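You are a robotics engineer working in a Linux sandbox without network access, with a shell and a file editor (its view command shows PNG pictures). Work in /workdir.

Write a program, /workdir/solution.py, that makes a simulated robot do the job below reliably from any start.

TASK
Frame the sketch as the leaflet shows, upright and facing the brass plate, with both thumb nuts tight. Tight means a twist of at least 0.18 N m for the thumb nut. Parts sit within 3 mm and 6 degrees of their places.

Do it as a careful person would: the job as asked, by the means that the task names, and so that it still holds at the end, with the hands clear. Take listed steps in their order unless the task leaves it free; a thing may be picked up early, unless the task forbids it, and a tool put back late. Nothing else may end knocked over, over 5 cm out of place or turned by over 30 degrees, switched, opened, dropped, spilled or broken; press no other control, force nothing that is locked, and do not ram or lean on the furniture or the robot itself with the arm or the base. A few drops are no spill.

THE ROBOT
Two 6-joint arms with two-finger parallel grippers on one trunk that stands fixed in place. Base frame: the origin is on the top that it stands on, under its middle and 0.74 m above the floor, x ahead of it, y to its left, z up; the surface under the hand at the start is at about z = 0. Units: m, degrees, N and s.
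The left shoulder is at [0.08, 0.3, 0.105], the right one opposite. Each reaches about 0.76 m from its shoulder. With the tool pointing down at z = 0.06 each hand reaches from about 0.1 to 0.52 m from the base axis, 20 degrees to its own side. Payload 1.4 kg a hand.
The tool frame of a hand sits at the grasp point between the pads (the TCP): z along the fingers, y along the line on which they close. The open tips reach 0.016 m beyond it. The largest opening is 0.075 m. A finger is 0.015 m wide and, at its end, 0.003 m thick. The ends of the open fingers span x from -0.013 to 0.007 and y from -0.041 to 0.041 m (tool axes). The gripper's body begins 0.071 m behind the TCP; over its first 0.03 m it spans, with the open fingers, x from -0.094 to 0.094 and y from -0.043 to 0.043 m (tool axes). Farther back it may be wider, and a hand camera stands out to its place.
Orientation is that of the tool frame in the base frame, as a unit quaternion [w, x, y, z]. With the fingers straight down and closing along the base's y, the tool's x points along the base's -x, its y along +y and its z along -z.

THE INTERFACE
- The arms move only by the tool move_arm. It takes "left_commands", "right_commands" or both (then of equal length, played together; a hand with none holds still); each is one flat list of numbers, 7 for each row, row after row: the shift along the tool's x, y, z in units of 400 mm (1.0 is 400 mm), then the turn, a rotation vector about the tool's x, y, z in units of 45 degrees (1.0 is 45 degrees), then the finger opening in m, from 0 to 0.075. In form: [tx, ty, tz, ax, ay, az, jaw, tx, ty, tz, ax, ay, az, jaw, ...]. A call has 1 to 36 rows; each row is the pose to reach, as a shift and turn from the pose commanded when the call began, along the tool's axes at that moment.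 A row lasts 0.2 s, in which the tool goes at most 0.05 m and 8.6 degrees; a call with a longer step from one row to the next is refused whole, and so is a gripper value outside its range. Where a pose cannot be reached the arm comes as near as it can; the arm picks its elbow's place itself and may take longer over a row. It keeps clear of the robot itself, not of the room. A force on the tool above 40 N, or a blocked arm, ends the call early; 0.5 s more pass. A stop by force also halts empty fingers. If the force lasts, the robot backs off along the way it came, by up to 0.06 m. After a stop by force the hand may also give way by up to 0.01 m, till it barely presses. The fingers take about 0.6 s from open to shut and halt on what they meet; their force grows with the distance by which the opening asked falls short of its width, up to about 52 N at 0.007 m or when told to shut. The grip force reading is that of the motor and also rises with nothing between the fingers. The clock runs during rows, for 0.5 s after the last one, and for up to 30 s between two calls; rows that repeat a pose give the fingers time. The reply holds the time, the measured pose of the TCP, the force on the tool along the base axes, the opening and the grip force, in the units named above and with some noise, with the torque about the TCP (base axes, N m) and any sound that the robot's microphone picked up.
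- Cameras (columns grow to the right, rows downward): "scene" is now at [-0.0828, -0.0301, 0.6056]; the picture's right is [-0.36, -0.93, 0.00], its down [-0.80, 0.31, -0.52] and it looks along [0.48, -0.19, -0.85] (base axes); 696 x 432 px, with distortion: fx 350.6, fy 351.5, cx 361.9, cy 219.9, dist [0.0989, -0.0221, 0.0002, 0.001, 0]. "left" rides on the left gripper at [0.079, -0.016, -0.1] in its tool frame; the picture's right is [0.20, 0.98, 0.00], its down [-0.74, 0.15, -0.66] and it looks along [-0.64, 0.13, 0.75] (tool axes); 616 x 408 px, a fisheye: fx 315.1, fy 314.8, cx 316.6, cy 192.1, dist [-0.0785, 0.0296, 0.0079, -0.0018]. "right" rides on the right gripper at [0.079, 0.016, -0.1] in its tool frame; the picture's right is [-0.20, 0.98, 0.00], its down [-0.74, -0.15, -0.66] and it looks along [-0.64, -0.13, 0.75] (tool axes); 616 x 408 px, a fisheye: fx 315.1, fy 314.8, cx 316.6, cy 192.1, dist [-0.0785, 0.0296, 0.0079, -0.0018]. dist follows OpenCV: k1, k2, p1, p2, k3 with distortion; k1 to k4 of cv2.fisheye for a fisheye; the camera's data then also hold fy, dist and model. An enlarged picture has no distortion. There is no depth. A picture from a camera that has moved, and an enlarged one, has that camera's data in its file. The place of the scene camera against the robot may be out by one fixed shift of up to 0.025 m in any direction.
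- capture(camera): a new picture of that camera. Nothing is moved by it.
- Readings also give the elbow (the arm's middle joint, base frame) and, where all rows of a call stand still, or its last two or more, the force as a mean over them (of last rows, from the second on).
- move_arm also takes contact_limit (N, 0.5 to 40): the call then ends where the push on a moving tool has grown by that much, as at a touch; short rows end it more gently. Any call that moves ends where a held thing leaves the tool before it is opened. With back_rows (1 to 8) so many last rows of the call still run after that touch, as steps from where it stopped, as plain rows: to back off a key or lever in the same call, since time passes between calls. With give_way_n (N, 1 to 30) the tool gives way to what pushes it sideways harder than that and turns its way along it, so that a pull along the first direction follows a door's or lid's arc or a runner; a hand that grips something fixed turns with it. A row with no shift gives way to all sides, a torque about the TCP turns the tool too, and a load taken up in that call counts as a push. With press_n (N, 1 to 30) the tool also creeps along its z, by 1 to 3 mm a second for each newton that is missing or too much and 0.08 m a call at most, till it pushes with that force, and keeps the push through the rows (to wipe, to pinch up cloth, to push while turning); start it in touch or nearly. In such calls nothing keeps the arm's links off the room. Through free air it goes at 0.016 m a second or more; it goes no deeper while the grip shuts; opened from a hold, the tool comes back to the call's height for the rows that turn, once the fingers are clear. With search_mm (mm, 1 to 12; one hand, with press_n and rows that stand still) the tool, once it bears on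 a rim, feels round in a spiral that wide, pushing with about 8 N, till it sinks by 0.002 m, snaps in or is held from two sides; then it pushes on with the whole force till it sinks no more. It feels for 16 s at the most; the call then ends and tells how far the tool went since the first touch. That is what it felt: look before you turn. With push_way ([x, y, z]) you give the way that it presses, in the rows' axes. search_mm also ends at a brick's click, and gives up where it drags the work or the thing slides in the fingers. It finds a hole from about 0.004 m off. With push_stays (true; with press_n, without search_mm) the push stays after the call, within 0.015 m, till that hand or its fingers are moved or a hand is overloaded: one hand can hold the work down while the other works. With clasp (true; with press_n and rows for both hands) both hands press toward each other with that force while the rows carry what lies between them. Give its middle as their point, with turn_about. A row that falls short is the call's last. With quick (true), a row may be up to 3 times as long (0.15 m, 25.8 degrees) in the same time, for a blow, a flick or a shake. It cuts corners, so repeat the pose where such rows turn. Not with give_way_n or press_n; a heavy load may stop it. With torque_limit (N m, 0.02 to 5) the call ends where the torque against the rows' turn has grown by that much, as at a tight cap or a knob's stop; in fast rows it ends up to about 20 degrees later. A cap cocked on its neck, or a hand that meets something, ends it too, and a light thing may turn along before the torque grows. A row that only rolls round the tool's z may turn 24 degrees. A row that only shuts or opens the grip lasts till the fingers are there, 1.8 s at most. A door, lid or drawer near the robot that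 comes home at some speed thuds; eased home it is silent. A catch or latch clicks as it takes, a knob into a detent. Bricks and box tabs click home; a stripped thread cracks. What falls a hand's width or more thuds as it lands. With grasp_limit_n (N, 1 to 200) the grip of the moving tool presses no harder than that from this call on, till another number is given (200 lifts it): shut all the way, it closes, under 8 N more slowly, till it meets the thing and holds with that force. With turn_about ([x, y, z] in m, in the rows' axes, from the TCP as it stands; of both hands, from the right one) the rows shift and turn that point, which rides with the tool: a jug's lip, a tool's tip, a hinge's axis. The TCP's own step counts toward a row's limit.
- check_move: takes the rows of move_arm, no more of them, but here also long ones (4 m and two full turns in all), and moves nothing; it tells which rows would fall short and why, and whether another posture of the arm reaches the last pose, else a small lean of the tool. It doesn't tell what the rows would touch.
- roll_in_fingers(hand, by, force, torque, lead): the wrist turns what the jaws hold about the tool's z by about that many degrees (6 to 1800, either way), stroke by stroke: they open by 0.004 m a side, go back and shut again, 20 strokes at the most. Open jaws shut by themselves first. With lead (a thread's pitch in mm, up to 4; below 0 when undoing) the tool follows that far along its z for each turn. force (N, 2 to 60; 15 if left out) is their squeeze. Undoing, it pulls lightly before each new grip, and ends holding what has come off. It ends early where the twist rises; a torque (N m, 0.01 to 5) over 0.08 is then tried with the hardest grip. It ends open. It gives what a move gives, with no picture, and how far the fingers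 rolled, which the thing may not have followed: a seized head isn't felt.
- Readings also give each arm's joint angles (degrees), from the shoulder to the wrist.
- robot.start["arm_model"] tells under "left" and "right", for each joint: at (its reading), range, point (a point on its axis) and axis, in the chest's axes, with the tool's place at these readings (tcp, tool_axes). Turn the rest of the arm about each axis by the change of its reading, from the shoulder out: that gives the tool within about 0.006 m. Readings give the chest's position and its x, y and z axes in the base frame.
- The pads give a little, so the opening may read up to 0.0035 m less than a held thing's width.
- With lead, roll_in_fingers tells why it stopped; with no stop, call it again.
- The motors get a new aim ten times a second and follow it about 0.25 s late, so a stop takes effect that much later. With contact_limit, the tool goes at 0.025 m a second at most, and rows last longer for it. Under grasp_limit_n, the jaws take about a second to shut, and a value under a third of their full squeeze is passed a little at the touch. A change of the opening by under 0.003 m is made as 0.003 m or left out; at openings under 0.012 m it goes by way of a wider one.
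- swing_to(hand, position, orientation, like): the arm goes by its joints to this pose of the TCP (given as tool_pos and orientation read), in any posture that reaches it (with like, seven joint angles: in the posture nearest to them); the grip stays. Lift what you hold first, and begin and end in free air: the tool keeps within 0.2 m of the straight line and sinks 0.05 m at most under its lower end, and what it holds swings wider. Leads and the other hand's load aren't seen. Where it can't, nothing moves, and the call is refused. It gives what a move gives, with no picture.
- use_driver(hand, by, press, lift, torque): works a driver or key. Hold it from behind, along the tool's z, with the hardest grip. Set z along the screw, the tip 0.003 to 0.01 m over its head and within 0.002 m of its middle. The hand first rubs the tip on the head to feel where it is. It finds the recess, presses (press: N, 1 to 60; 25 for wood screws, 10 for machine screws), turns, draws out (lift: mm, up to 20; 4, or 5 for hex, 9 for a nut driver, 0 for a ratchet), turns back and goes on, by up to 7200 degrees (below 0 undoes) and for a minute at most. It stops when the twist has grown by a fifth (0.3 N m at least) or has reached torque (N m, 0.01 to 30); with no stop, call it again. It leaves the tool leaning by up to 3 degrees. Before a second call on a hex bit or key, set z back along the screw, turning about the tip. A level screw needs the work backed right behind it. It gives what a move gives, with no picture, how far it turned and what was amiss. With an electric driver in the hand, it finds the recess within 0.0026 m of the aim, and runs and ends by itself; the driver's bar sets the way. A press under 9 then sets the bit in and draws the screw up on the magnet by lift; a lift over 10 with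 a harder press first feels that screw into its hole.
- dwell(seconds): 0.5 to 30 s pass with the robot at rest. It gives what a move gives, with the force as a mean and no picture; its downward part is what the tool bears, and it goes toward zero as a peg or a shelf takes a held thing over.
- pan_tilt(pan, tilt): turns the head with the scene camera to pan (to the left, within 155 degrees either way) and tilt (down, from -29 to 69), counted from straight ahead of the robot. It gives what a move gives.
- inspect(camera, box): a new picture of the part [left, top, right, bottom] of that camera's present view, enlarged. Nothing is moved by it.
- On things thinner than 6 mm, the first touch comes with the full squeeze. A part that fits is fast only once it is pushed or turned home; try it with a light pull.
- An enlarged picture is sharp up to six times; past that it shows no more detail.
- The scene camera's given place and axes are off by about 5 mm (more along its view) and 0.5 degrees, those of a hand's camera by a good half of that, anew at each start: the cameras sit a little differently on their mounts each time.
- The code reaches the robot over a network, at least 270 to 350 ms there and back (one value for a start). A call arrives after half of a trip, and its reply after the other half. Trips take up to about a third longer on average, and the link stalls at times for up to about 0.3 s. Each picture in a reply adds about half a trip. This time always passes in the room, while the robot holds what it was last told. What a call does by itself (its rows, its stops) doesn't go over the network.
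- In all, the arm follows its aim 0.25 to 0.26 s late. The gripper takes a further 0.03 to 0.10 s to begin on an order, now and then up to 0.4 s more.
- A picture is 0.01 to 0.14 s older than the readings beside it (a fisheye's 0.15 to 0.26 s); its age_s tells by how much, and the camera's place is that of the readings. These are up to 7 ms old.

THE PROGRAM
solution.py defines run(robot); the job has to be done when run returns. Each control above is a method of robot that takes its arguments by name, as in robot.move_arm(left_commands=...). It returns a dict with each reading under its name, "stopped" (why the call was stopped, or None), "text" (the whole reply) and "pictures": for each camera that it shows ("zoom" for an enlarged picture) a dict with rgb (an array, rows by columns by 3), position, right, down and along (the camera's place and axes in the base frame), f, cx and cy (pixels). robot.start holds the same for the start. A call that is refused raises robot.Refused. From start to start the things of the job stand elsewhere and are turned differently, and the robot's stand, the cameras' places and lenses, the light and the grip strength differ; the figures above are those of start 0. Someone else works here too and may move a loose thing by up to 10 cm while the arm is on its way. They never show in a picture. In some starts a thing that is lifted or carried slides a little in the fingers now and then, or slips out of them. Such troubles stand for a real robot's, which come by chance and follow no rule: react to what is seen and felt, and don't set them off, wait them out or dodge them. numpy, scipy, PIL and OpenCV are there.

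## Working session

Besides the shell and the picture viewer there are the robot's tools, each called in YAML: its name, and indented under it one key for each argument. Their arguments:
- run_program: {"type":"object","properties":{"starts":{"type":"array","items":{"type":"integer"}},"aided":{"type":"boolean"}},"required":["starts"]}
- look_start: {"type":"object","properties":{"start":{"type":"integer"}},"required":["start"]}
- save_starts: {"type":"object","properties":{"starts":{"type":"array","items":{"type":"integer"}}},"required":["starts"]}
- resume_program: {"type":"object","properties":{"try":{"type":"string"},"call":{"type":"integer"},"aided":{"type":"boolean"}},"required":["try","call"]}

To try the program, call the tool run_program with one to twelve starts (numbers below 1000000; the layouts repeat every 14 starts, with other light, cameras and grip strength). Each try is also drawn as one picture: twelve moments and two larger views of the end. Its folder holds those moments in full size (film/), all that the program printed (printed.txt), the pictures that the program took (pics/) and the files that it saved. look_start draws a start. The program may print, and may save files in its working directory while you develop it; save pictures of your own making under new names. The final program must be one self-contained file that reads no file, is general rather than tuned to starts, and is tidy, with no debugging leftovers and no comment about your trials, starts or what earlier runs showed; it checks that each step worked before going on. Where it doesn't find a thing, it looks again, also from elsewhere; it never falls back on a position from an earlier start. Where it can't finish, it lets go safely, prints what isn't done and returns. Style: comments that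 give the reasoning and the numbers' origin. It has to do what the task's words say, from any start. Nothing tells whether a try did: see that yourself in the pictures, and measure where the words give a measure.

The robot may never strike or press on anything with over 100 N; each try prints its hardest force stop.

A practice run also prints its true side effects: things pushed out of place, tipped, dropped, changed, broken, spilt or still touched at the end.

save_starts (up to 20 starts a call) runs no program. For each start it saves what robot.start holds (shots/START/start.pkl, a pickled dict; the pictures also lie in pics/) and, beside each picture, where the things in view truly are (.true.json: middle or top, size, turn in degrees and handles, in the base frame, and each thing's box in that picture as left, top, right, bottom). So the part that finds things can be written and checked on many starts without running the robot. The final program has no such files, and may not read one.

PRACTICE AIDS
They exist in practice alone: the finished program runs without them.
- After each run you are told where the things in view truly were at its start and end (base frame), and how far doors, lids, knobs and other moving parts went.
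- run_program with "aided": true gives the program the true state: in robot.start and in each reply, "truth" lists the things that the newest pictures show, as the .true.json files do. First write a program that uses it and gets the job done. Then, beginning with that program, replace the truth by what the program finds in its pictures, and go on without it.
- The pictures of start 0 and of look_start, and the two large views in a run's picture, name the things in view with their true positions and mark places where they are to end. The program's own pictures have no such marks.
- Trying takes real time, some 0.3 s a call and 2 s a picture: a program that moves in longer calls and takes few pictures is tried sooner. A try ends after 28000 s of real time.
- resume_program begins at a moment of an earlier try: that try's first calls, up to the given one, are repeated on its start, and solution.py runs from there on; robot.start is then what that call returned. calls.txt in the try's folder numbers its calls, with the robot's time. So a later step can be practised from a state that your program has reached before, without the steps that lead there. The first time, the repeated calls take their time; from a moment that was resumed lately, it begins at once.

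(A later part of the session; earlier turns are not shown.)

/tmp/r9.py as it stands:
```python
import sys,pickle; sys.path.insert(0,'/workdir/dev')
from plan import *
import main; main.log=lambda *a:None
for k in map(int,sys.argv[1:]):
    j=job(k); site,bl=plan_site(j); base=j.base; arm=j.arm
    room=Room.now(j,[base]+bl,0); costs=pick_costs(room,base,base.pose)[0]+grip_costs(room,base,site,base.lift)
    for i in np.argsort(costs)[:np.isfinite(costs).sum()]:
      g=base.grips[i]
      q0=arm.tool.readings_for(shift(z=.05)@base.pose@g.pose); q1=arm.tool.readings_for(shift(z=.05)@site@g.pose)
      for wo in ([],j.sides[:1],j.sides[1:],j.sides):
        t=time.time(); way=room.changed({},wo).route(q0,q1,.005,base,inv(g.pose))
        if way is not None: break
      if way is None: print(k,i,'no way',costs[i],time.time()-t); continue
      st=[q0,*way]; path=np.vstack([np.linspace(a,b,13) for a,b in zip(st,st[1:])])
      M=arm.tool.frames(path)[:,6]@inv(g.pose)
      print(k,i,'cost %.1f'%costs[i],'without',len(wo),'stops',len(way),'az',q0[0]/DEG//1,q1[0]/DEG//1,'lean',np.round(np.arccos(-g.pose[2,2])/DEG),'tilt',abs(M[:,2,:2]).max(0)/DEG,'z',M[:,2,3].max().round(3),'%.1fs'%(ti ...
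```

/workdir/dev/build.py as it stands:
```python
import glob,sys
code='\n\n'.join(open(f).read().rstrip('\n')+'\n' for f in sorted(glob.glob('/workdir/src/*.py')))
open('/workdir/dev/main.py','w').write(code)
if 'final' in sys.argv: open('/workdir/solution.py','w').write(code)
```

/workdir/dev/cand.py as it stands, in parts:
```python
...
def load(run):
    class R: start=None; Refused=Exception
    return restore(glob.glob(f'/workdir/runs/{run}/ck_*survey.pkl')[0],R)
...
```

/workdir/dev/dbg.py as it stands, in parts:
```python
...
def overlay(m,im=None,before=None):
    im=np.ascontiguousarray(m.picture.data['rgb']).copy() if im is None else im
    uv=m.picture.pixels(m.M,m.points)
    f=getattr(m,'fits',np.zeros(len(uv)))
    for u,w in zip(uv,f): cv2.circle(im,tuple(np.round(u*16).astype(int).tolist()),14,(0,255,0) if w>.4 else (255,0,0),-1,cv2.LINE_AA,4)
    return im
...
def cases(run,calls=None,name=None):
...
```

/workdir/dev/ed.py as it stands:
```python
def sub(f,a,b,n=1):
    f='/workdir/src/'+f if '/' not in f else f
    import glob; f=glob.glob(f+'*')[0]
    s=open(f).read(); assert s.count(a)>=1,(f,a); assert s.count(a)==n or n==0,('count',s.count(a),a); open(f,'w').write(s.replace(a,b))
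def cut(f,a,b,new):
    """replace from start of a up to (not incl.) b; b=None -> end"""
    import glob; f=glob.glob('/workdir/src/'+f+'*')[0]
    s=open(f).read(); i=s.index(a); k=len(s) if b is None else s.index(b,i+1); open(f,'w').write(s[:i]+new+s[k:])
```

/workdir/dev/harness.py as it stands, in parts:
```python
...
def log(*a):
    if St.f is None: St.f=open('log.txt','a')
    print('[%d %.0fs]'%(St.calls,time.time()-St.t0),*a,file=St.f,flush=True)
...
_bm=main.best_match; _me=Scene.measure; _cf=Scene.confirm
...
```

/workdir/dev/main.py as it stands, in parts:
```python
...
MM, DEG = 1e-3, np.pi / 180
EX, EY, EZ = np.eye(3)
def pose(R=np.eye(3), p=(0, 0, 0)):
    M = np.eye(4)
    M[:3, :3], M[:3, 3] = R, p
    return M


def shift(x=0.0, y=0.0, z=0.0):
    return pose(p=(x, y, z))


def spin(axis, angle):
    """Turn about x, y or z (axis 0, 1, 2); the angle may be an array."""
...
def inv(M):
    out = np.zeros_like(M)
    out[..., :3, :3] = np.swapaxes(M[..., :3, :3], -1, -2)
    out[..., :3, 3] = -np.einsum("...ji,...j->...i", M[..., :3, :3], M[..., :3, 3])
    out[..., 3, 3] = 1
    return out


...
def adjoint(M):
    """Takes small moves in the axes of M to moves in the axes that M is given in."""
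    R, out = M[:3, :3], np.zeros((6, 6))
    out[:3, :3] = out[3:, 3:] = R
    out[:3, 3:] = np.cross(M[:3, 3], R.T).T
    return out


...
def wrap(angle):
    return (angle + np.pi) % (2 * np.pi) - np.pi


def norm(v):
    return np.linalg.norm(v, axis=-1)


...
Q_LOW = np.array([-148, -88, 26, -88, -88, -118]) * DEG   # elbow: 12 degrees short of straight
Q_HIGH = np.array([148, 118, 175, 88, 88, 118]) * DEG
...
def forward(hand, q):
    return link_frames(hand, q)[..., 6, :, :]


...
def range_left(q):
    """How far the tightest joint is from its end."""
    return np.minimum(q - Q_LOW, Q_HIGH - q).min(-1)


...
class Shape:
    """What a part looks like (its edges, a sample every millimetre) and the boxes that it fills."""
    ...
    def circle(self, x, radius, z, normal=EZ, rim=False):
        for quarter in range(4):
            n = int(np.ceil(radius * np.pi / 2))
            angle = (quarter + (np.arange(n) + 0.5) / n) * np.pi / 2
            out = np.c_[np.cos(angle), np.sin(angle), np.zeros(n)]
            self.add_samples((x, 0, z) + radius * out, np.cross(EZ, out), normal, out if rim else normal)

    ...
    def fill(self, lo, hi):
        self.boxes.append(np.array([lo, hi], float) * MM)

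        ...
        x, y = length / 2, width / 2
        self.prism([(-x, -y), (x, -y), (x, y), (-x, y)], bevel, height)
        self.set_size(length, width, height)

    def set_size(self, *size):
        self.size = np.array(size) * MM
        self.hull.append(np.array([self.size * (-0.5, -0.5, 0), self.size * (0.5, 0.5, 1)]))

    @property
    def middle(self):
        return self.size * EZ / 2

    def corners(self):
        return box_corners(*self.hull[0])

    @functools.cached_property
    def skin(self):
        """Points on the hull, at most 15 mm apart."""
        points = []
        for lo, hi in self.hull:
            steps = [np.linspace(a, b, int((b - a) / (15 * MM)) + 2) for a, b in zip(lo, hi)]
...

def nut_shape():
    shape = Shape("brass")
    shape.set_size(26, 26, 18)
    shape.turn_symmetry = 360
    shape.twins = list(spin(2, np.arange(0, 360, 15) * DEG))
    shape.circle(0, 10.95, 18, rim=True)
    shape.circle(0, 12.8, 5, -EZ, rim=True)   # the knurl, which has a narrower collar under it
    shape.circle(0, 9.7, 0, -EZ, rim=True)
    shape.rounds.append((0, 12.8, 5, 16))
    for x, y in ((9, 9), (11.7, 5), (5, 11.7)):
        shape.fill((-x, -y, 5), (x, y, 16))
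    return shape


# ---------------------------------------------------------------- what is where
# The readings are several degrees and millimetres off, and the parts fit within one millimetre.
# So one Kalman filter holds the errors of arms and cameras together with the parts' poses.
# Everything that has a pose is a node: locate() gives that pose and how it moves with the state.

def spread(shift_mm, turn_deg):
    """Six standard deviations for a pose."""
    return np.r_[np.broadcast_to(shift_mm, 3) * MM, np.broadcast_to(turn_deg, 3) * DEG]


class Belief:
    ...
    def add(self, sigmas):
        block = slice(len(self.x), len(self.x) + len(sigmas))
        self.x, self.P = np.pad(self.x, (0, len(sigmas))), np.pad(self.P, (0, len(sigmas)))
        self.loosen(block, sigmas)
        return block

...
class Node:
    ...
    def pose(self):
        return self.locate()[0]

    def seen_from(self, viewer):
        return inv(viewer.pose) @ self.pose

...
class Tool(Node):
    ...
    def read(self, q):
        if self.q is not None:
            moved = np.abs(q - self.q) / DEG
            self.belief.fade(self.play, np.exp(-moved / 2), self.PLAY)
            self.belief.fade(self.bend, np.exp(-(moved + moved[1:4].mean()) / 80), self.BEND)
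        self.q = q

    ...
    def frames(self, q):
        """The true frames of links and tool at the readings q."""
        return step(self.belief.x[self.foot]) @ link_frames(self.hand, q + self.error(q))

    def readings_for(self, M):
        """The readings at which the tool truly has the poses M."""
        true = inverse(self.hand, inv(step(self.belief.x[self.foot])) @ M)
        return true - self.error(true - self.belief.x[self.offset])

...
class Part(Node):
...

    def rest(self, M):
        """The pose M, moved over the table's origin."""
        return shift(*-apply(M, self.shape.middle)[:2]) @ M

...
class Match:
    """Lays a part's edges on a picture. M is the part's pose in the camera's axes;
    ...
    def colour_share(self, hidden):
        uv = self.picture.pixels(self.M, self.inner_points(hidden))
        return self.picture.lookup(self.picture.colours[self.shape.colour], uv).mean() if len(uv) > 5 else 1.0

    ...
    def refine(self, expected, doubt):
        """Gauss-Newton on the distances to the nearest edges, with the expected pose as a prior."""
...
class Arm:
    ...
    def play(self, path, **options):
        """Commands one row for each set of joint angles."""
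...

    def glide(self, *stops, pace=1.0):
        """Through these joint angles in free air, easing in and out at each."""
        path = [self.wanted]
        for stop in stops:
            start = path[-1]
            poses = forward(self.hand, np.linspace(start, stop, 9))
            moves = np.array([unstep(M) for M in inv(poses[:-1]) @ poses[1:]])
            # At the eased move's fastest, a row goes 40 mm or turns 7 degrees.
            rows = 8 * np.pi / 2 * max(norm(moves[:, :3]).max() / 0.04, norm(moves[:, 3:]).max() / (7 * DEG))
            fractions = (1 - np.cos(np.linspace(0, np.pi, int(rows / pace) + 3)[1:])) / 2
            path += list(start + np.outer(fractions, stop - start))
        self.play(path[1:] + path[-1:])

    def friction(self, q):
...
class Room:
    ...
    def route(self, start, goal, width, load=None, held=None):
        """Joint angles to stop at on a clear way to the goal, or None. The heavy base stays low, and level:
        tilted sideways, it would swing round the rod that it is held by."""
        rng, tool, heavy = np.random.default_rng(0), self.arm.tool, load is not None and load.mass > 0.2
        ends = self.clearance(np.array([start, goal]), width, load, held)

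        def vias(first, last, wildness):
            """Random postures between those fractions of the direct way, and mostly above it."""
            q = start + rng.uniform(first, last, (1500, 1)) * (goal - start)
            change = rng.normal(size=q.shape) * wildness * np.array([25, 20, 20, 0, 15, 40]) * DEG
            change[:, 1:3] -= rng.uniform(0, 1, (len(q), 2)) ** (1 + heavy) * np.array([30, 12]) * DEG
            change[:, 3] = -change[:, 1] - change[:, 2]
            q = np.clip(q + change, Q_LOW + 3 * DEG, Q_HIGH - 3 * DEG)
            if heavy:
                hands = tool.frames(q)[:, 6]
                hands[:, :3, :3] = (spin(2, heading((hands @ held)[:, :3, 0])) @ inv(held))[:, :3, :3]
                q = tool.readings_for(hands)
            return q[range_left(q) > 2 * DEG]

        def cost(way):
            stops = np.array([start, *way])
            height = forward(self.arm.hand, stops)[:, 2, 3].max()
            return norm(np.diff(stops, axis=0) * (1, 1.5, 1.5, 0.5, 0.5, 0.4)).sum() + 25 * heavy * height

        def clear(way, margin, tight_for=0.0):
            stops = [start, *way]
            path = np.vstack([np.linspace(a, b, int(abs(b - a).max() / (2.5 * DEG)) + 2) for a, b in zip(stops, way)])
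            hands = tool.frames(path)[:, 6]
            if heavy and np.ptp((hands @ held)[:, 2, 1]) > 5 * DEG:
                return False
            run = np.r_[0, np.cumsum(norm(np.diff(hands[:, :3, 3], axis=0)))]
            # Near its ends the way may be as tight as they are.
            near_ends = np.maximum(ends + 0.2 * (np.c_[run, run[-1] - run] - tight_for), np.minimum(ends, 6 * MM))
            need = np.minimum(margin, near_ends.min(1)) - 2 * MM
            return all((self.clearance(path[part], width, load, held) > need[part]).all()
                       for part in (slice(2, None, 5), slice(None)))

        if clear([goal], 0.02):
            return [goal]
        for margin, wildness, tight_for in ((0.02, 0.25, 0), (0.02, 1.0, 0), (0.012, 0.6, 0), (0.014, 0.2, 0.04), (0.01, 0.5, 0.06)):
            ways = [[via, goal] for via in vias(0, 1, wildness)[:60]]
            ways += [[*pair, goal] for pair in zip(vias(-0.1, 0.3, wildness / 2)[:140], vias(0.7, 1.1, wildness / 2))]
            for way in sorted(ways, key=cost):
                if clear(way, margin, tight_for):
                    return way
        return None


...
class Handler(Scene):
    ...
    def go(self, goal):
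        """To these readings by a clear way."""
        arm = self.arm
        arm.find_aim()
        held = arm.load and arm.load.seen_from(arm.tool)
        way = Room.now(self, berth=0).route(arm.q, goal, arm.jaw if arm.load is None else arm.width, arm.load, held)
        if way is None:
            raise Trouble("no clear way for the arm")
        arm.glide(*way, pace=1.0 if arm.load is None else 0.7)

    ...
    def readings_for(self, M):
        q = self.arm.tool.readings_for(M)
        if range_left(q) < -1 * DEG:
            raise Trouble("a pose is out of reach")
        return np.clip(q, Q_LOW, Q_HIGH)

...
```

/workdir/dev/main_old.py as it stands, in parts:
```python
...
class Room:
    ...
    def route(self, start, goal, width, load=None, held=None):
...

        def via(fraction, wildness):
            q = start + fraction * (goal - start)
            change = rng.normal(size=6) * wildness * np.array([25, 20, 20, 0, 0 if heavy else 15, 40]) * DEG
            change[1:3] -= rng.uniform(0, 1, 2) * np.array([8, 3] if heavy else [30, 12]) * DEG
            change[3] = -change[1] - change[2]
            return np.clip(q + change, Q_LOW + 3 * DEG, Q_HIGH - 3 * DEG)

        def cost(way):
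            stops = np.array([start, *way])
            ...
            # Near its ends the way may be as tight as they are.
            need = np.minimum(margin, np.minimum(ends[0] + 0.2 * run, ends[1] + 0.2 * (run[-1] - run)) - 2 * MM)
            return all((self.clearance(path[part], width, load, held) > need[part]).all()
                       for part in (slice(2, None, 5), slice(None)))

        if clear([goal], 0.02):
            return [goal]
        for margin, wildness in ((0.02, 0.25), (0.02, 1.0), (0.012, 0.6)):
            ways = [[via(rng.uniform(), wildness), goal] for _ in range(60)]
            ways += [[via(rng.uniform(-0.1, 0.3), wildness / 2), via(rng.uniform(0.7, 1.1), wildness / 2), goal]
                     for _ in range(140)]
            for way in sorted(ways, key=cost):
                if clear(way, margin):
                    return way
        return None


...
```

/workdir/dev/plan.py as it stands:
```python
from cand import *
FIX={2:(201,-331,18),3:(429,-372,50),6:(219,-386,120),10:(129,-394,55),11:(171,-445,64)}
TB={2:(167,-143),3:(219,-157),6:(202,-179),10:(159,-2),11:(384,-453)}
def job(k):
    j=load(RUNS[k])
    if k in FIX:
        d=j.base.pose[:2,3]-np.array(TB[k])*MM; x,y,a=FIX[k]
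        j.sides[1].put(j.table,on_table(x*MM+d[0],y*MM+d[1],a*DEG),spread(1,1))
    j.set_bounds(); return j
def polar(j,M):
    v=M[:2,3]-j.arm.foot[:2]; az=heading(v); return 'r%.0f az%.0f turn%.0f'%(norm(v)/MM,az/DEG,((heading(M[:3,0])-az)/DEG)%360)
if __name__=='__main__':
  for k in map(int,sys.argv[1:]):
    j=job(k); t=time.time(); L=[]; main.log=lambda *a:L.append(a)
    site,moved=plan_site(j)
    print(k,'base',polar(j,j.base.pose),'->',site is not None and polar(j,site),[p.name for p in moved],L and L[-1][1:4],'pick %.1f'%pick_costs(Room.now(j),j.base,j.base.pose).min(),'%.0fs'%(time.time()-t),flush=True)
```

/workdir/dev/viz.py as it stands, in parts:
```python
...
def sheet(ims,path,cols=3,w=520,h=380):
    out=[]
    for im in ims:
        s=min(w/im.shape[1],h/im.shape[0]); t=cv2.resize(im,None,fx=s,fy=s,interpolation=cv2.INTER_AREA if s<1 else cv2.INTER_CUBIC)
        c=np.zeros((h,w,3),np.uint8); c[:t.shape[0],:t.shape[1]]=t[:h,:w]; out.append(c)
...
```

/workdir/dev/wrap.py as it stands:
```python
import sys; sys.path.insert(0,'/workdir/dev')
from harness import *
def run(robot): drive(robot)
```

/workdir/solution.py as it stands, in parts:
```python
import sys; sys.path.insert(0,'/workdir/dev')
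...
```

```bash
cd /workdir && python - <<'E'
import sys; sys.path.insert(0,'dev')
from ed import *
sub('70','''        """Joint angles to stop at on a clear way to the goal, or None. The heavy base stays low, and level:
        tilted sideways, it would swing round the rod that it is held by."""
        rng, tool, heavy = np.random.default_rng(0), self.arm.tool, load is not None and load.mass > 0.2
''','''        """Joint angles to stop at on a clear way to the goal, or None. A heavy load stays low."""
        rng, heavy = np.random.default_rng(0), load is not None and load.heavy
''')
cut('70','''        def vias(first''','''        def cost(way):''','''        def via(fraction, wildness):
            q = start + fraction * (goal - start)
            change = rng.normal(size=6) * wildness * np.array([25, 20, 20, 0, 15, 40]) * DEG
            change[1:3] -= rng.uniform(0, 1, 2) ** (1 + heavy) * np.array([30, 12]) * DEG
            change[3] = -change[1] - change[2]
            return np.clip(q + change, Q_LOW + 3 * DEG, Q_HIGH - 3 * DEG)

''')
sub('70','''            hands = tool.frames(path)[:, 6]
            if heavy and np.ptp((hands @ held)[:, 2, 1]) > 5 * DEG:
                return False
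            run = np.r_[0, np.cumsum(norm(np.diff(hands[:, :3, 3], axis=0)))]
''','''            if heavy:
                path = self.arm.levelled(path, held)
                if range_left(path).min() < min(range_left(path[[0, -1]]).min(), 2 * DEG):
                    return False
            run = np.r_[0, np.cumsum(norm(np.diff(forward(self.arm.hand, path)[:, :3, 3], axis=0)))]
''')
sub('70','''            ways = [[via, goal] for via in vias(0, 1, wildness)[:60]]
            ways += [[*pair, goal] for pair in zip(vias(-0.1, 0.3, wildness / 2)[:140], vias(0.7, 1.1, wildness / 2))]
''','''            ways = [[via(rng.uniform(), wildness), goal] for _ in range(60)]
            ways += [[via(rng.uniform(-0.1, 0.3), wildness / 2), via(rng.uniform(0.7, 1.1), wildness / 2), goal]
                     for _ in range(140)]
''')
sub('30','''    def rest(self, M):''','''    @property
    def heavy(self):
        return self.mass > 0.2

    def rest(self, M):''')
sub('50','''    def glide(self, *stops, pace=1.0):
        """Through these joint angles in free air, easing in and out at each."""
        path = [self.wanted]
''','''    def levelled(self, q, held):
        """These postures, changed so that the base in the hand doesn't tilt sideways.
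        From about 6 degrees on, it would swing round the rod that it hangs by."""
        hands = self.tool.frames(q)[:, 6]
        loads = hands @ held
        hands[:, :3, :3] = (loads @ spin(0, -np.arctan2(loads[:, 2, 1], loads[:, 2, 2])) @ inv(held))[:, :3, :3]
        return self.tool.readings_for(hands)

    def glide(self, *stops):
        """Through these joint angles in free air, easing in and out at each."""
        heavy = self.load is not None and self.load.heavy
        path, pace = [self.wanted], 1.0 if self.load is None else 0.4 if heavy else 0.7
''')
sub('50','''        self.play(path[1:] + path[-1:])
''','''        path = np.array(path[1:] + path[-1:])
        self.play(self.levelled(path, self.load.seen_from(self.tool)) if heavy else path)
''')
sub('80','''        arm.glide(*way, pace=1.0 if arm.load is None else 0.7)''','''        arm.glide(*way)''')
E
python dev/build.py; sed -i 's/    M=arm.tool.frames(path)/    path=arm.levelled(path,inv(g.pose)); M=arm.tool.frames(path)/' /tmp/r9.py
export OMP_NUM_THREADS=1; (python /tmp/r9.py 9 2 > /tmp/o1 & python /tmp/r9.py 5 11 > /tmp/o2; wait; cat /tmp/o1 /tmp/o2)
```

```text
9 9 cost 4.4 without 1 stops 2 az -90.0 58.0 lean 0.0 tilt [0.77 0.  ] z 0.05 0.1s
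2 14 cost 1.6 without 0 stops 2 az 67.0 74.0 lean 15.0 tilt [5.2 0. ] z 0.055 0.1s
2 8 no way 1.631317789380162 1.6876318454742432
2 13 cost 2.8 without 0 stops 2 az 59.0 82.0 lean 0.0 tilt [5.54 0.  ] z 0.061 0.2s
2 15 cost 3.5 without 0 stops 2 az 76.0 63.0 lean 30.0 tilt [8.52 0.  ] z 0.05 0.1s
2 9 no way 3.993089989627694 2.261444330215454
2 6 cost 4.3 without 0 stops 1 az 34.0 60.0 lean 15.0 tilt [1.09 0.  ] z 0.076 0.0s
2 7 cost 5.1 without 0 stops 1 az 44.0 54.0 lean 30.0 tilt [3.48 0.  ] z 0.078 0.0s
5 0 cost 3.0 without 0 stops 3 az -16.0 47.0 lean 15.0 tilt [15.74  0.  ] z 0.158 2.0s
5 6 cost 4.8 without 0 stops 3 az 2.0 60.0 lean 15.0 tilt [22.56  0.  ] z 0.165 0.5s
5 7 cost 5.8 without 0 stops 3 az -7.0 54.0 lean 30.0 tilt [21.48  0.  ] z 0.174 1.8s
11 2 cost 1.5 without 0 stops 3 az -14.0 47.0 lean 15.0 tilt [6.85 0.03] z 0.134 1.8s
11 10 cost 1.5 without 0 stops 3 az -38.0 33.0 lean 15.0 tilt [2.02 0.03] z 0.14 0.6s
11 3 cost 3.2 without 0 stops 3 az -13.0 53.0 lean 30.0 tilt [3.67 0.02] z 0.142 0.7s
11 11 cost 3.2 without 0 stops 3 az -41.0 43.0 lean 30.0 tilt [4.2  0.02] z 0.127 0.8s
11 1 no way 6.697795089400859 1.3428940773010254
```

```bash
cd /workdir && ls runs/041_start4/pics | grep -E "^(4[0-9][0-9]|70[0-9]|71[0-9]|7[5-9][0-9]|9[89][0-9]|10[0-9][0-9])" | grep png | tr '\n' ' ' | cut -c1-600; echo; sed -n '/STEP second thumb/,$p' runs/041_start4/log.txt | grep -E "confirm|TROUBLE|width|see .* thumb" | cut -c1-170 | sed -n '1,8p;22,48p'; dev/v 041_start4 6 260 0423 0707 0710 0712 0714 0716 0989 0990 1074
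```

```text
1000_zoom.png 1002_zoom.png 1004_zoom.png 1009_zoom.png 1011_zoom.png 1016_zoom.png 1018_zoom.png 1020_zoom.png 1025_zoom.png 1027_zoom.png 1030_zoom.png 1031_zoom.png 1032_zoom.png 1036_zoom.png 1037_zoom.png 1041_scene.png 1042_right.png 1044_right.png 1046_right.png 1048_right.png 1050_scene.png 1051_right.png 1052_zoom.png 1053_zoom.png 1055_zoom.png 1057_scene.png 1058_right.png 1060_right.png 1062_right.png 1064_right.png 1066_scene.png 1067_right.png 1069_zoom.png 1072_zoom.png 1073_zoom.png 1075_scene.png 1076_right.png 1078_right.png 1080_right.png 1082_right.png 1084_scene.png 1085_r

[707 610s]    see right thumb nut True n106 q0.64 s4 c0.82 [ 3.   1.7 -2.1] [-0.5  0.1 -1.2]
[709 611s]    see right thumb nut True n83 q0.65 s2 c0.86 [ 1.1  0.9 -2.5] [-0.1  0.3  0.7]
[710 612s] width 0.0247 52.0
[712 614s]    see right thumb nut True n138 q0.72 s8 c0.91 [ 2.5  0.3 -1.4] [ 0.1 -7.8 -0. ]
[716 621s]    see right thumb nut True n144 q0.71 s0 c0.75 [-0.9 -0.   0.9] [-0.   0.1  0. ]
[719 626s]    see right thumb nut True n143 q0.74 s1 c0.80 [ 0.7  0.  -0.6] [-0.  -1.1 -0. ]
[724 640s]    see right thumb nut True n142 q0.73 s0 c0.85 [ 0.3  0.  -0.3] [ 0.  -0.7 -0. ]
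[726 643s]    see right thumb nut True n142 q0.70 s0 c0.82 [-0.2  0.   0.3] [ 0.  -0.1 -0. ]
[766 713s]    see right thumb nut True n149 q0.54 s1 c0.84 [-2.5 -2.3  1.6] [ 0.1  0.1 -0.3]
[769 714s]    see scene thumb nut True n152 q0.65 s1 c0.88 [-0.6  1.7 -0.5] [-0.3  0.6  0.2]
[773 717s]    see right thumb nut True n156 q0.63 s0 c0.87 [-0.3 -0.7  0.1] [-0.3 -0.1 -0.2]
[775 719s]    see right thumb nut True n162 q0.63 s0 c0.92 [-0.5  0.   0.9] [0.1 0.1 0. ]
[776 719s] width 0.0243 51.8
[778 722s]    see right thumb nut True n139 q0.68 s4 c0.92 [ 2.4  0.2 -0.6] [ 0.5 -5.6 -0. ]
[782 728s]    see right thumb nut True n140 q0.71 s4 c0.78 [-0.  -0.  -4.1] [-0.  -1.9  0. ]
[784 733s]    see right thumb nut True n144 q0.73 s0 c0.79 [ 0.2 -0.  -0.2] [0.  0.6 0. ]
[786 737s]    see right thumb nut True n141 q0.73 s0 c0.84 [-0.3 -0.   0.3] [-0.  -0.6  0. ]
[788 740s]    see right thumb nut True n138 q0.72 s0 c0.80 [ 0.4  0.  -0.3] [-0.3 -1.  -0. ]
[792 746s]    see right thumb nut True n141 q0.72 s0 c0.82 [ 0.1 -0.  -0.1] [-0.1  0.1  0. ]
[795 753s]    see right thumb nut True n140 q0.70 s0 c0.80 [-0.3 -0.1  0.2] [-0.4  0.3  0. ]
[797 756s]    see right thumb nut True n141 q0.71 s0 c0.87 [ 0.2 -0.  -0.2] [-0.   0.1  0. ]
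[802 766s]    see right thumb nut True n141 q0.71 s1 c0.80 [ 0.3  0.  -0.2] [-0.5 -0.9 -0. ]
[804 769s]    see right thumb nut True n140 q0.70 s1 c0.86 [ 0.5  0.1 -0.4] [ 0.  -1.3 -0. ]
[808 775s]    see right thumb nut True n141 q0.72 s0 c0.84 [-0.4 -0.   0.4] [0. 0. 0.]
[810 778s]    see right thumb nut True n140 q0.71 s0 c0.83 [ 0.4  0.  -0.4] [-0.  -0.4 -0. ]
[813 782s]    see right thumb nut True n139 q0.71 s0 c0.80 [-0.   0.   0.2] [-0.  -0.7 -0. ]
[815 785s]    see right thumb nut True n139 q0.68 s1 c0.83 [ 0.1  0.  -0.2] [-0.5  0.6 -0. ]
[819 791s]    see right thumb nut True n144 q0.70 s0 c0.86 [ 0.2 -0.  -0.1] [-0.  -0.5 -0. ]
[821 793s]    see right thumb nut True n140 q0.70 s0 c0.79 [-0.  0. -0.] [-0.   0.7 -0. ]
[822 794s] TROUBLE the thumb nut doesn't go in
[826 797s]    see right thumb nut True n141 q0.70 s0 c0.82 [-0.3 -0.1  0.3] [-0.   0.4 -0. ]
[828 801s]    see right thumb nut True n138 q0.71 s0 c0.91 [ 0.3  0.  -0.4] [ 0.  -0.2 -0. ]
[832 805s]    see right thumb nut True n150 q0.57 s2 c0.92 [ 0.5 -3.7 -2. ] [-0.2  0.2 -0.1]
[835 807s]    see scene thumb nut True n155 q0.68 s4 c0.88 [ 0.   4.1 -1.1] [-0.2  0.6  0. ]
[839 808s]    see right thumb nut True n158 q0.58 s4 c0.87 [-0.4  3.1  0.3] [ 0.1  1.3 -0.2]
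9
```

View /tmp/a.png

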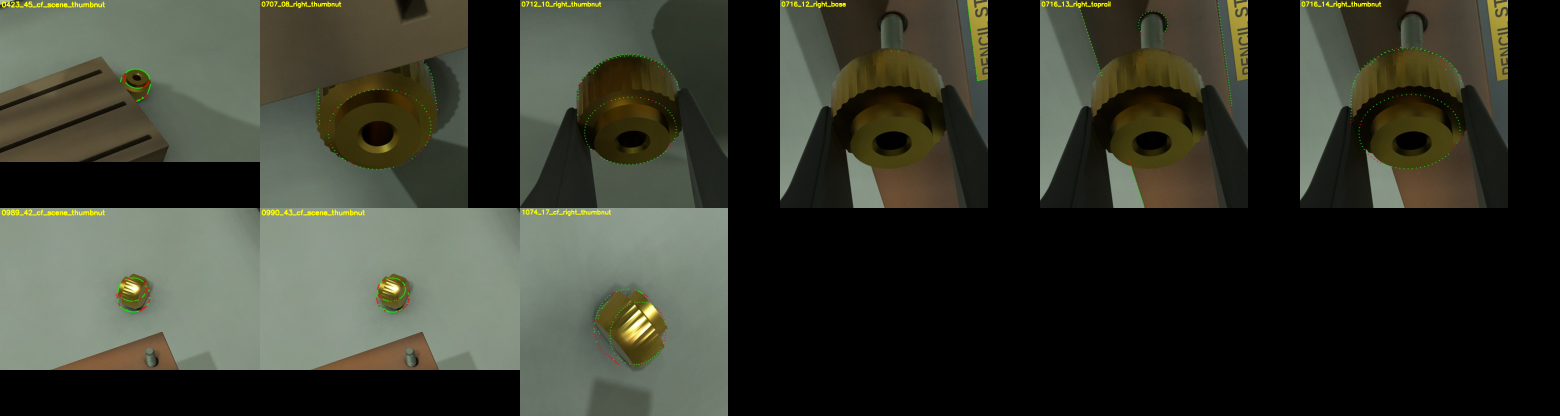

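```bash
cd /workdir && cat dev/dbg.py | head -40; cat dev/m1.py | head -20; cp dev/wrap.py solution.py; python - <<'E'
import sys; sys.path.insert(0,'dev')
from ed import *
cut('20','def nut_shape():',None,'''def nut_shape():
    """A cap nut: a knurl with a narrower collar under it, in which the hole opens."""
    shape = Shape("brass")
    shape.set_size(26, 26, 18)
    shape.turn_symmetry = 360
    shape.twins = list(spin(2, np.arange(0, 360, 15) * DEG))
    on_edge, upside_down = shift(z=12.8 * MM) @ spin(1, 90 * DEG) @ shift(z=-9 * MM), shift(z=18 * MM) @ spin(1, np.pi)
    shape.rests[0] += [on_edge, upside_down]
    shape.circle(0, 10.95, 18, rim=True)
    shape.circle(0, 12.8, 5, -EZ, rim=True)
    shape.circle(0, 9.7, 0, -EZ, rim=True)
    shape.circle(0, 3.9, 0, -EZ)
    shape.rounds += [(0, 12.8, 5, 16), (0, 9.7, 0, 5)]
    for x, y in ((9, 9), (11.7, 5), (5, 11.7)):
        shape.fill((-x, -y, 5), (x, y, 16))
        shape.fill((-0.75 * x, -0.75 * y, 0), (0.75 * x, 0.75 * y, 18))
    return shape
''')
E
python dev/build.py
```

```text
import numpy as np, cv2
from viz import sheet
def overlay(m,im=None,before=None):
    im=np.ascontiguousarray(m.picture.data['rgb']).copy() if im is None else im
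    uv=m.picture.pixels(m.M,m.points)
    f=getattr(m,'fits',np.zeros(len(uv)))
    for u,w in zip(uv,f): cv2.circle(im,tuple(np.round(u*16).astype(int).tolist()),14,(0,255,0) if w>.4 else (255,0,0),-1,cv2.LINE_AA,4)
    return im
import json,glob
def loadpic(run,call):
    f=sorted(glob.glob('/workdir/runs/%s*/pics/%03d_*.png'%(run,call)))[-1]
    d=json.load(open(f[:-4]+'.json')); d['rgb']=cv2.imread(f)[:,:,::-1].copy(); return d
import pickle,main,types
SH={'base':main.base_shape,'rack':main.rack_shape,'top rail':main.rail_shape,'side':main.side_shape,'thumb nut':main.nut_shape,'sketch':lambda:main.sheet_shape(None),'pane':lambda:main.sheet_shape(None),'mount':lambda:main.sheet_shape(None,True)}
def cases(run,calls=None,name=None):
    r=sorted(glob.glob('/workdir/runs/%s*'%run))[-1]; idx={}; P={}
    for f in glob.glob(r+'/pics/*.json'):
        if 'true' in f: continue
        d=json.load(open(f)); idx[(d['f'],d['cx'],d['cy'],d.get('age_s'),tuple(d['position']))]=f[:-5]+'.png'
    f=open(r+'/cases.pkl','rb')
    while True:
        try: c=pickle.load(f)
        except EOFError: return
        if calls is not None and c['call'] not in calls or name and c['name']!=name: continue
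        d=c['lens']; k=(d['f'],d['cx'],d['cy'],d.get('age_s'),tuple(d['position']))
        if k not in P: P={k:main.Picture(dict(d,rgb=cv2.imread(idx[k])[:,:,::-1].copy()),types.SimpleNamespace(table_colour=c['colour']))}
        def hidden(points,balls=c['cells'][0],others=c['cells'][1]):
            cov=main.behind_balls(points,np.zeros(3),balls)
            for M,b in others: cov|=main.behind_boxes(main.apply(M,points),M[:3,3],b)
            return cov
        yield c['call'],c['name'],P[k],SH[c['name']](),c['M'],c['S'],hidden
import sys; sys.path.insert(0,'/workdir/dev')
import harness
from harness import *; from dbg import *
ims=[]
for call,name,p,sh,M,S,h in cases('030_start1',[103,109,181,250],'side'):
    print(call,np.sqrt(np.diag(S))/spread(1,1))
    for f in (0,1,2,4):
        S2=S+np.diag(spread(f,f*.4)**2)
        m=harness._bm(p,sh,M,S2,h)
        print('  ',f,'q%.2f s%.0f'%(m.quality,m.surprise),fmt(inv(M)@m.M))
        if f in(0,4): ims.append(overlay(m))
sheet(ims[:8],'/tmp/a.png',4,480,420)
```

```bash
cd /workdir && cat > dev/m2.py <<'E'
import sys; sys.path.insert(0,'/workdir/dev')
import harness
from harness import *; from dbg import *
ims=[]
def test(run,calls,tag):
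  seen=set()
  for call,name,p,sh,M,S,h in cases(run,calls):
    if call in seen or name!='thumb nut' and 'cf' not in tag: continue
    seen.add(call); sh=SH['thumb nut'](); out=[]; t=time.time()
    for k,rest in enumerate(sh.rests[0]):
      for yaw in (range(0,360,20) if k==1 else [0]):
        L=spin(2,yaw*DEG)@rest; root=adjoint(pose(L[:3,:3].T,sh.middle))*spread((6,6,1),(.3,.3,8))
        m=harness._bm(p,sh,M@L,root@root.T,h)
        if m: out.append((m.explained,m.quality,k,yaw,m))
    out.sort(key=lambda o:-o[0]); best=[next(o for o in out if o[2]==k) for k in range(3)]
    opp=next((o for o in out if o[2]==1 and abs(wrap((o[3]-best[1][3])*DEG))>2),best[1])
    print(run,call,tag,'best',out[0][2],' '.join('%d:e%.0f/q%.2f'%(o[2],o[0],o[1]) for o in best+[opp]),'yaw',best[1][3],'c%.2f'%out[0][4].colour_share(h),'%.1fs'%(time.time()-t),flush=True); ims.append(overlay(out[0][4]))
if __name__=='__main__':
  test('041_start4',[423],'cf down'); test('041_start4',[769,835,707,773,775],'down'); test('041_start4',[989,1074],'cf edge')
  import re
  for r in ('041_start4','042_start6','042_start9','041_start3'):
    L=open(glob.glob('/workdir/runs/'+r+'/log.txt')[0]).read()
    c=[int(x) for x in re.findall(r'\[(\d+) \d+s\]   confirm scene thumb nut True',L)][:2]; test(r,c,'cf up')
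    c=[int(x) for x in re.findall(r'\[(\d+) \d+s\]    see right thumb nut True',L)][:1]; test(r,c,'up hand')
  sheet(ims,'/tmp/a.png',7,220,200)
E
python dev/m2.py
```

```text
041_start4 423 cf down best 2 0:e73/q0.65 1:e102/q0.68 2:e109/q0.65 1:e72/q0.66 yaw 260 c0.96 2.6s
041_start4 707 down best 2 0:e202/q0.57 1:e396/q0.66 2:e494/q0.63 1:e349/q0.58 yaw 180 c0.84 3.1s
041_start4 769 down best 2 0:e93/q0.65 1:e150/q0.68 2:e163/q0.72 1:e120/q0.69 yaw 320 c0.93 2.5s
041_start4 773 down best 2 0:e364/q0.64 1:e458/q0.61 2:e549/q0.64 1:e378/q0.61 yaw 0 c0.96 3.3s
041_start4 775 down best 2 0:e519/q0.65 1:e477/q0.57 2:e686/q0.66 1:e424/q0.62 yaw 0 c0.98 3.6s
041_start4 835 down best 2 0:e94/q0.65 1:e137/q0.66 2:e163/q0.71 1:e110/q0.66 yaw 320 c0.95 2.6s
041_start4 989 cf edge best 1 0:e51/q0.53 1:e186/q0.86 2:e34/q0.46 1:e60/q0.51 yaw 180 c0.78 2.6s
041_start4 1074 cf edge best 1 0:e150/q0.53 1:e499/q0.89 2:e237/q0.54 1:e251/q0.62 yaw 180 c0.95 3.3s
041_start4 423 cf up best 2 0:e73/q0.65 1:e102/q0.68 2:e109/q0.65 1:e72/q0.66 yaw 260 c0.96 2.3s
041_start4 397 up hand best 0 0:e656/q0.77 1:e423/q0.58 2:e340/q0.54 1:e358/q0.60 yaw 340 c1.00 3.4s
042_start6 19 cf up best 0 0:e125/q0.82 1:e77/q0.58 2:e47/q0.52 1:e69/q0.61 yaw 280 c1.00 2.5s
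042_start6 20 cf up best 0 0:e176/q0.83 1:e32/q0.49 2:e-12/q0.38 1:e22/q0.46 yaw 220 c1.00 2.5s
042_start6 398 up hand best 0 0:e749/q0.83 1:e376/q0.57 2:e221/q0.50 1:e245/q0.54 yaw 60 c1.00 3.5s
042_start9 17 cf up best 0 0:e166/q0.84 1:e99/q0.63 2:e34/q0.47 1:e88/q0.57 yaw 120 c1.00 2.5s
041_start3 21 cf up best 0 0:e118/q0.84 1:e76/q0.60 2:e57/q0.55 1:e63/q0.61 yaw 240 c1.00 2.4s
041_start3 837 cf up best 0 0:e122/q0.84 1:e90/q0.62 2:e72/q0.58 1:e82/q0.66 yaw 280 c1.00 2.5s
041_start3 642 up hand best 0 0:e665/q0.78 1:e574/q0.64 2:e364/q0.56 1:e381/q0.61 yaw 0 c1.00 3.4s
```

View /tmp/a.png

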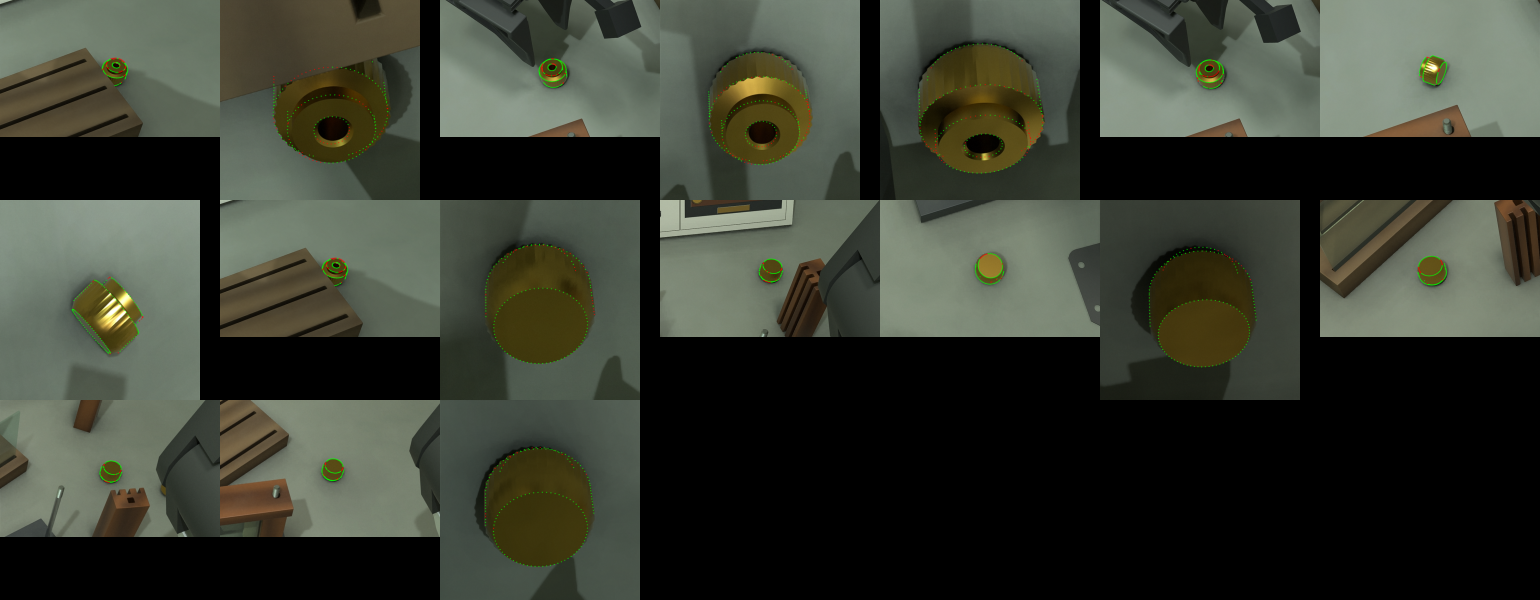

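```bash
cd /workdir && cat > dev/m3.py <<'E'
import sys; sys.path.insert(0,'/workdir/dev')
import harness
from harness import *; from dbg import *
def mk(p):
    s=Shape('brass'); s.set_size(26,26,18)
    s.circle(0,p['cap'],18,rim=True); s.circle(0,p['R'],p['z0'],-EZ,rim=True); s.circle(0,p['col'],0,-EZ,rim=True); s.circle(0,p['hole'],0,-EZ)
    if p['ring']: s.circle(0,p['col'],p['zc'],-EZ)
    s.rounds+=[(0,p['R'],p['z0'],p['z1']),(0,p['col'],0,5)]
    for x,y in ((9,9),(11.7,5),(5,11.7)):
        s.fill((-x,-y,p['z0']),(x,y,16)); s.fill((-.75*x,-.75*y,0),(.75*x,.75*y,18))
    return s
sh0=SH['thumb nut'](); C=[]
for run,calls,k,yaw in (('041_start4',[773,775,769,835],2,0),('041_start4',[1074,989],1,180),('041_start4',[397],0,0),('042_start6',[398,19],0,0),('041_start3',[642],0,0)):
  seen=set()
  for call,name,p,sh,M,S,h in cases(run,calls):
    if call in seen: continue
    seen.add(call); L=spin(2,yaw*DEG)@sh0.rests[0][k]; root=adjoint(pose(L[:3,:3].T,sh0.middle))*spread((6,6,2),(.5,.5,8))
    m=harness._bm(p,sh0,M@L,root@root.T,h); C.append((p,m.M,root@root.T,h,k))
def ev(par):
    s=mk(par); ms=[Match(p,s,M,h).refine(M,S) for p,M,S,h,k in C]; return ms
P=dict(cap=10.95,R=12.8,z0=5,z1=16,col=9.7,hole=3.9,ring=0,zc=5)
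for it in range(2):
  for key,ds in (('z0',(-1,-.5,.5,1,1.5,2)),('col',(-.6,-.3,.3,.6)),('hole',(-.4,-.2,.3,.6,.9)),('R',(-.3,-.15,.15,.3)),('cap',(-.3,-.15,.15)),('z1',(-1,1))):
    r=[(np.mean([m.quality for m in ev({**P,key:P[key]+d})]),d) for d in (0,)+ds]; P[key]+=max(r)[1]; print(key,round(P[key],2),' '.join('%+.2f:%.3f'%(d,q) for q,d in sorted(r,key=lambda x:x[1])))
ms=ev(P); print([round(m.quality,2) for m in ms]); sheet([overlay(m) for m in [ms[1],ms[2],ms[5],ms[6]]],'/tmp/a.png',4,400,400)
E
python dev/m3.py
```

```text
z0 5 -1.00:0.733 -0.50:0.758 +0.00:0.781 +0.50:0.728 +1.00:0.708 +1.50:0.704 +2.00:0.694
col 9.1 -0.60:0.822 -0.30:0.804 +0.00:0.781 +0.30:0.762 +0.60:0.734
hole 4.2 -0.40:0.819 -0.20:0.809 +0.00:0.822 +0.30:0.844 +0.60:0.839 +0.90:0.814
R 12.95 -0.30:0.784 -0.15:0.828 +0.00:0.844 +0.15:0.852 +0.30:0.826
cap 11.1 -0.30:0.780 -0.15:0.823 +0.00:0.852 +0.15:0.858
z1 15 -1.00:0.858 +0.00:0.858 +1.00:0.856
z0 5 -1.00:0.740 -0.50:0.788 +0.00:0.858 +0.50:0.799 +1.00:0.770 +1.50:0.747 +2.00:0.739
col 9.1 -0.60:0.807 -0.30:0.832 +0.00:0.858 +0.30:0.823 +0.60:0.805
hole 4.5 -0.40:0.827 -0.20:0.834 +0.00:0.858 +0.30:0.860 +0.60:0.826 +0.90:0.803
R 12.95 -0.30:0.791 -0.15:0.830 +0.00:0.860 +0.15:0.857 +0.30:0.802
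cap 11.1 -0.30:0.826 -0.15:0.856 +0.00:0.860 +0.15:0.831
z1 16 -1.00:0.859 +0.00:0.860 +1.00:0.861
[np.float64(0.9), np.float64(0.62), np.float64(0.88), np.float64(0.91), np.float64(0.94), np.float64(0.95), np.float64(0.84), np.float64(0.85), np.float64(0.88), np.float64(0.85)]
```

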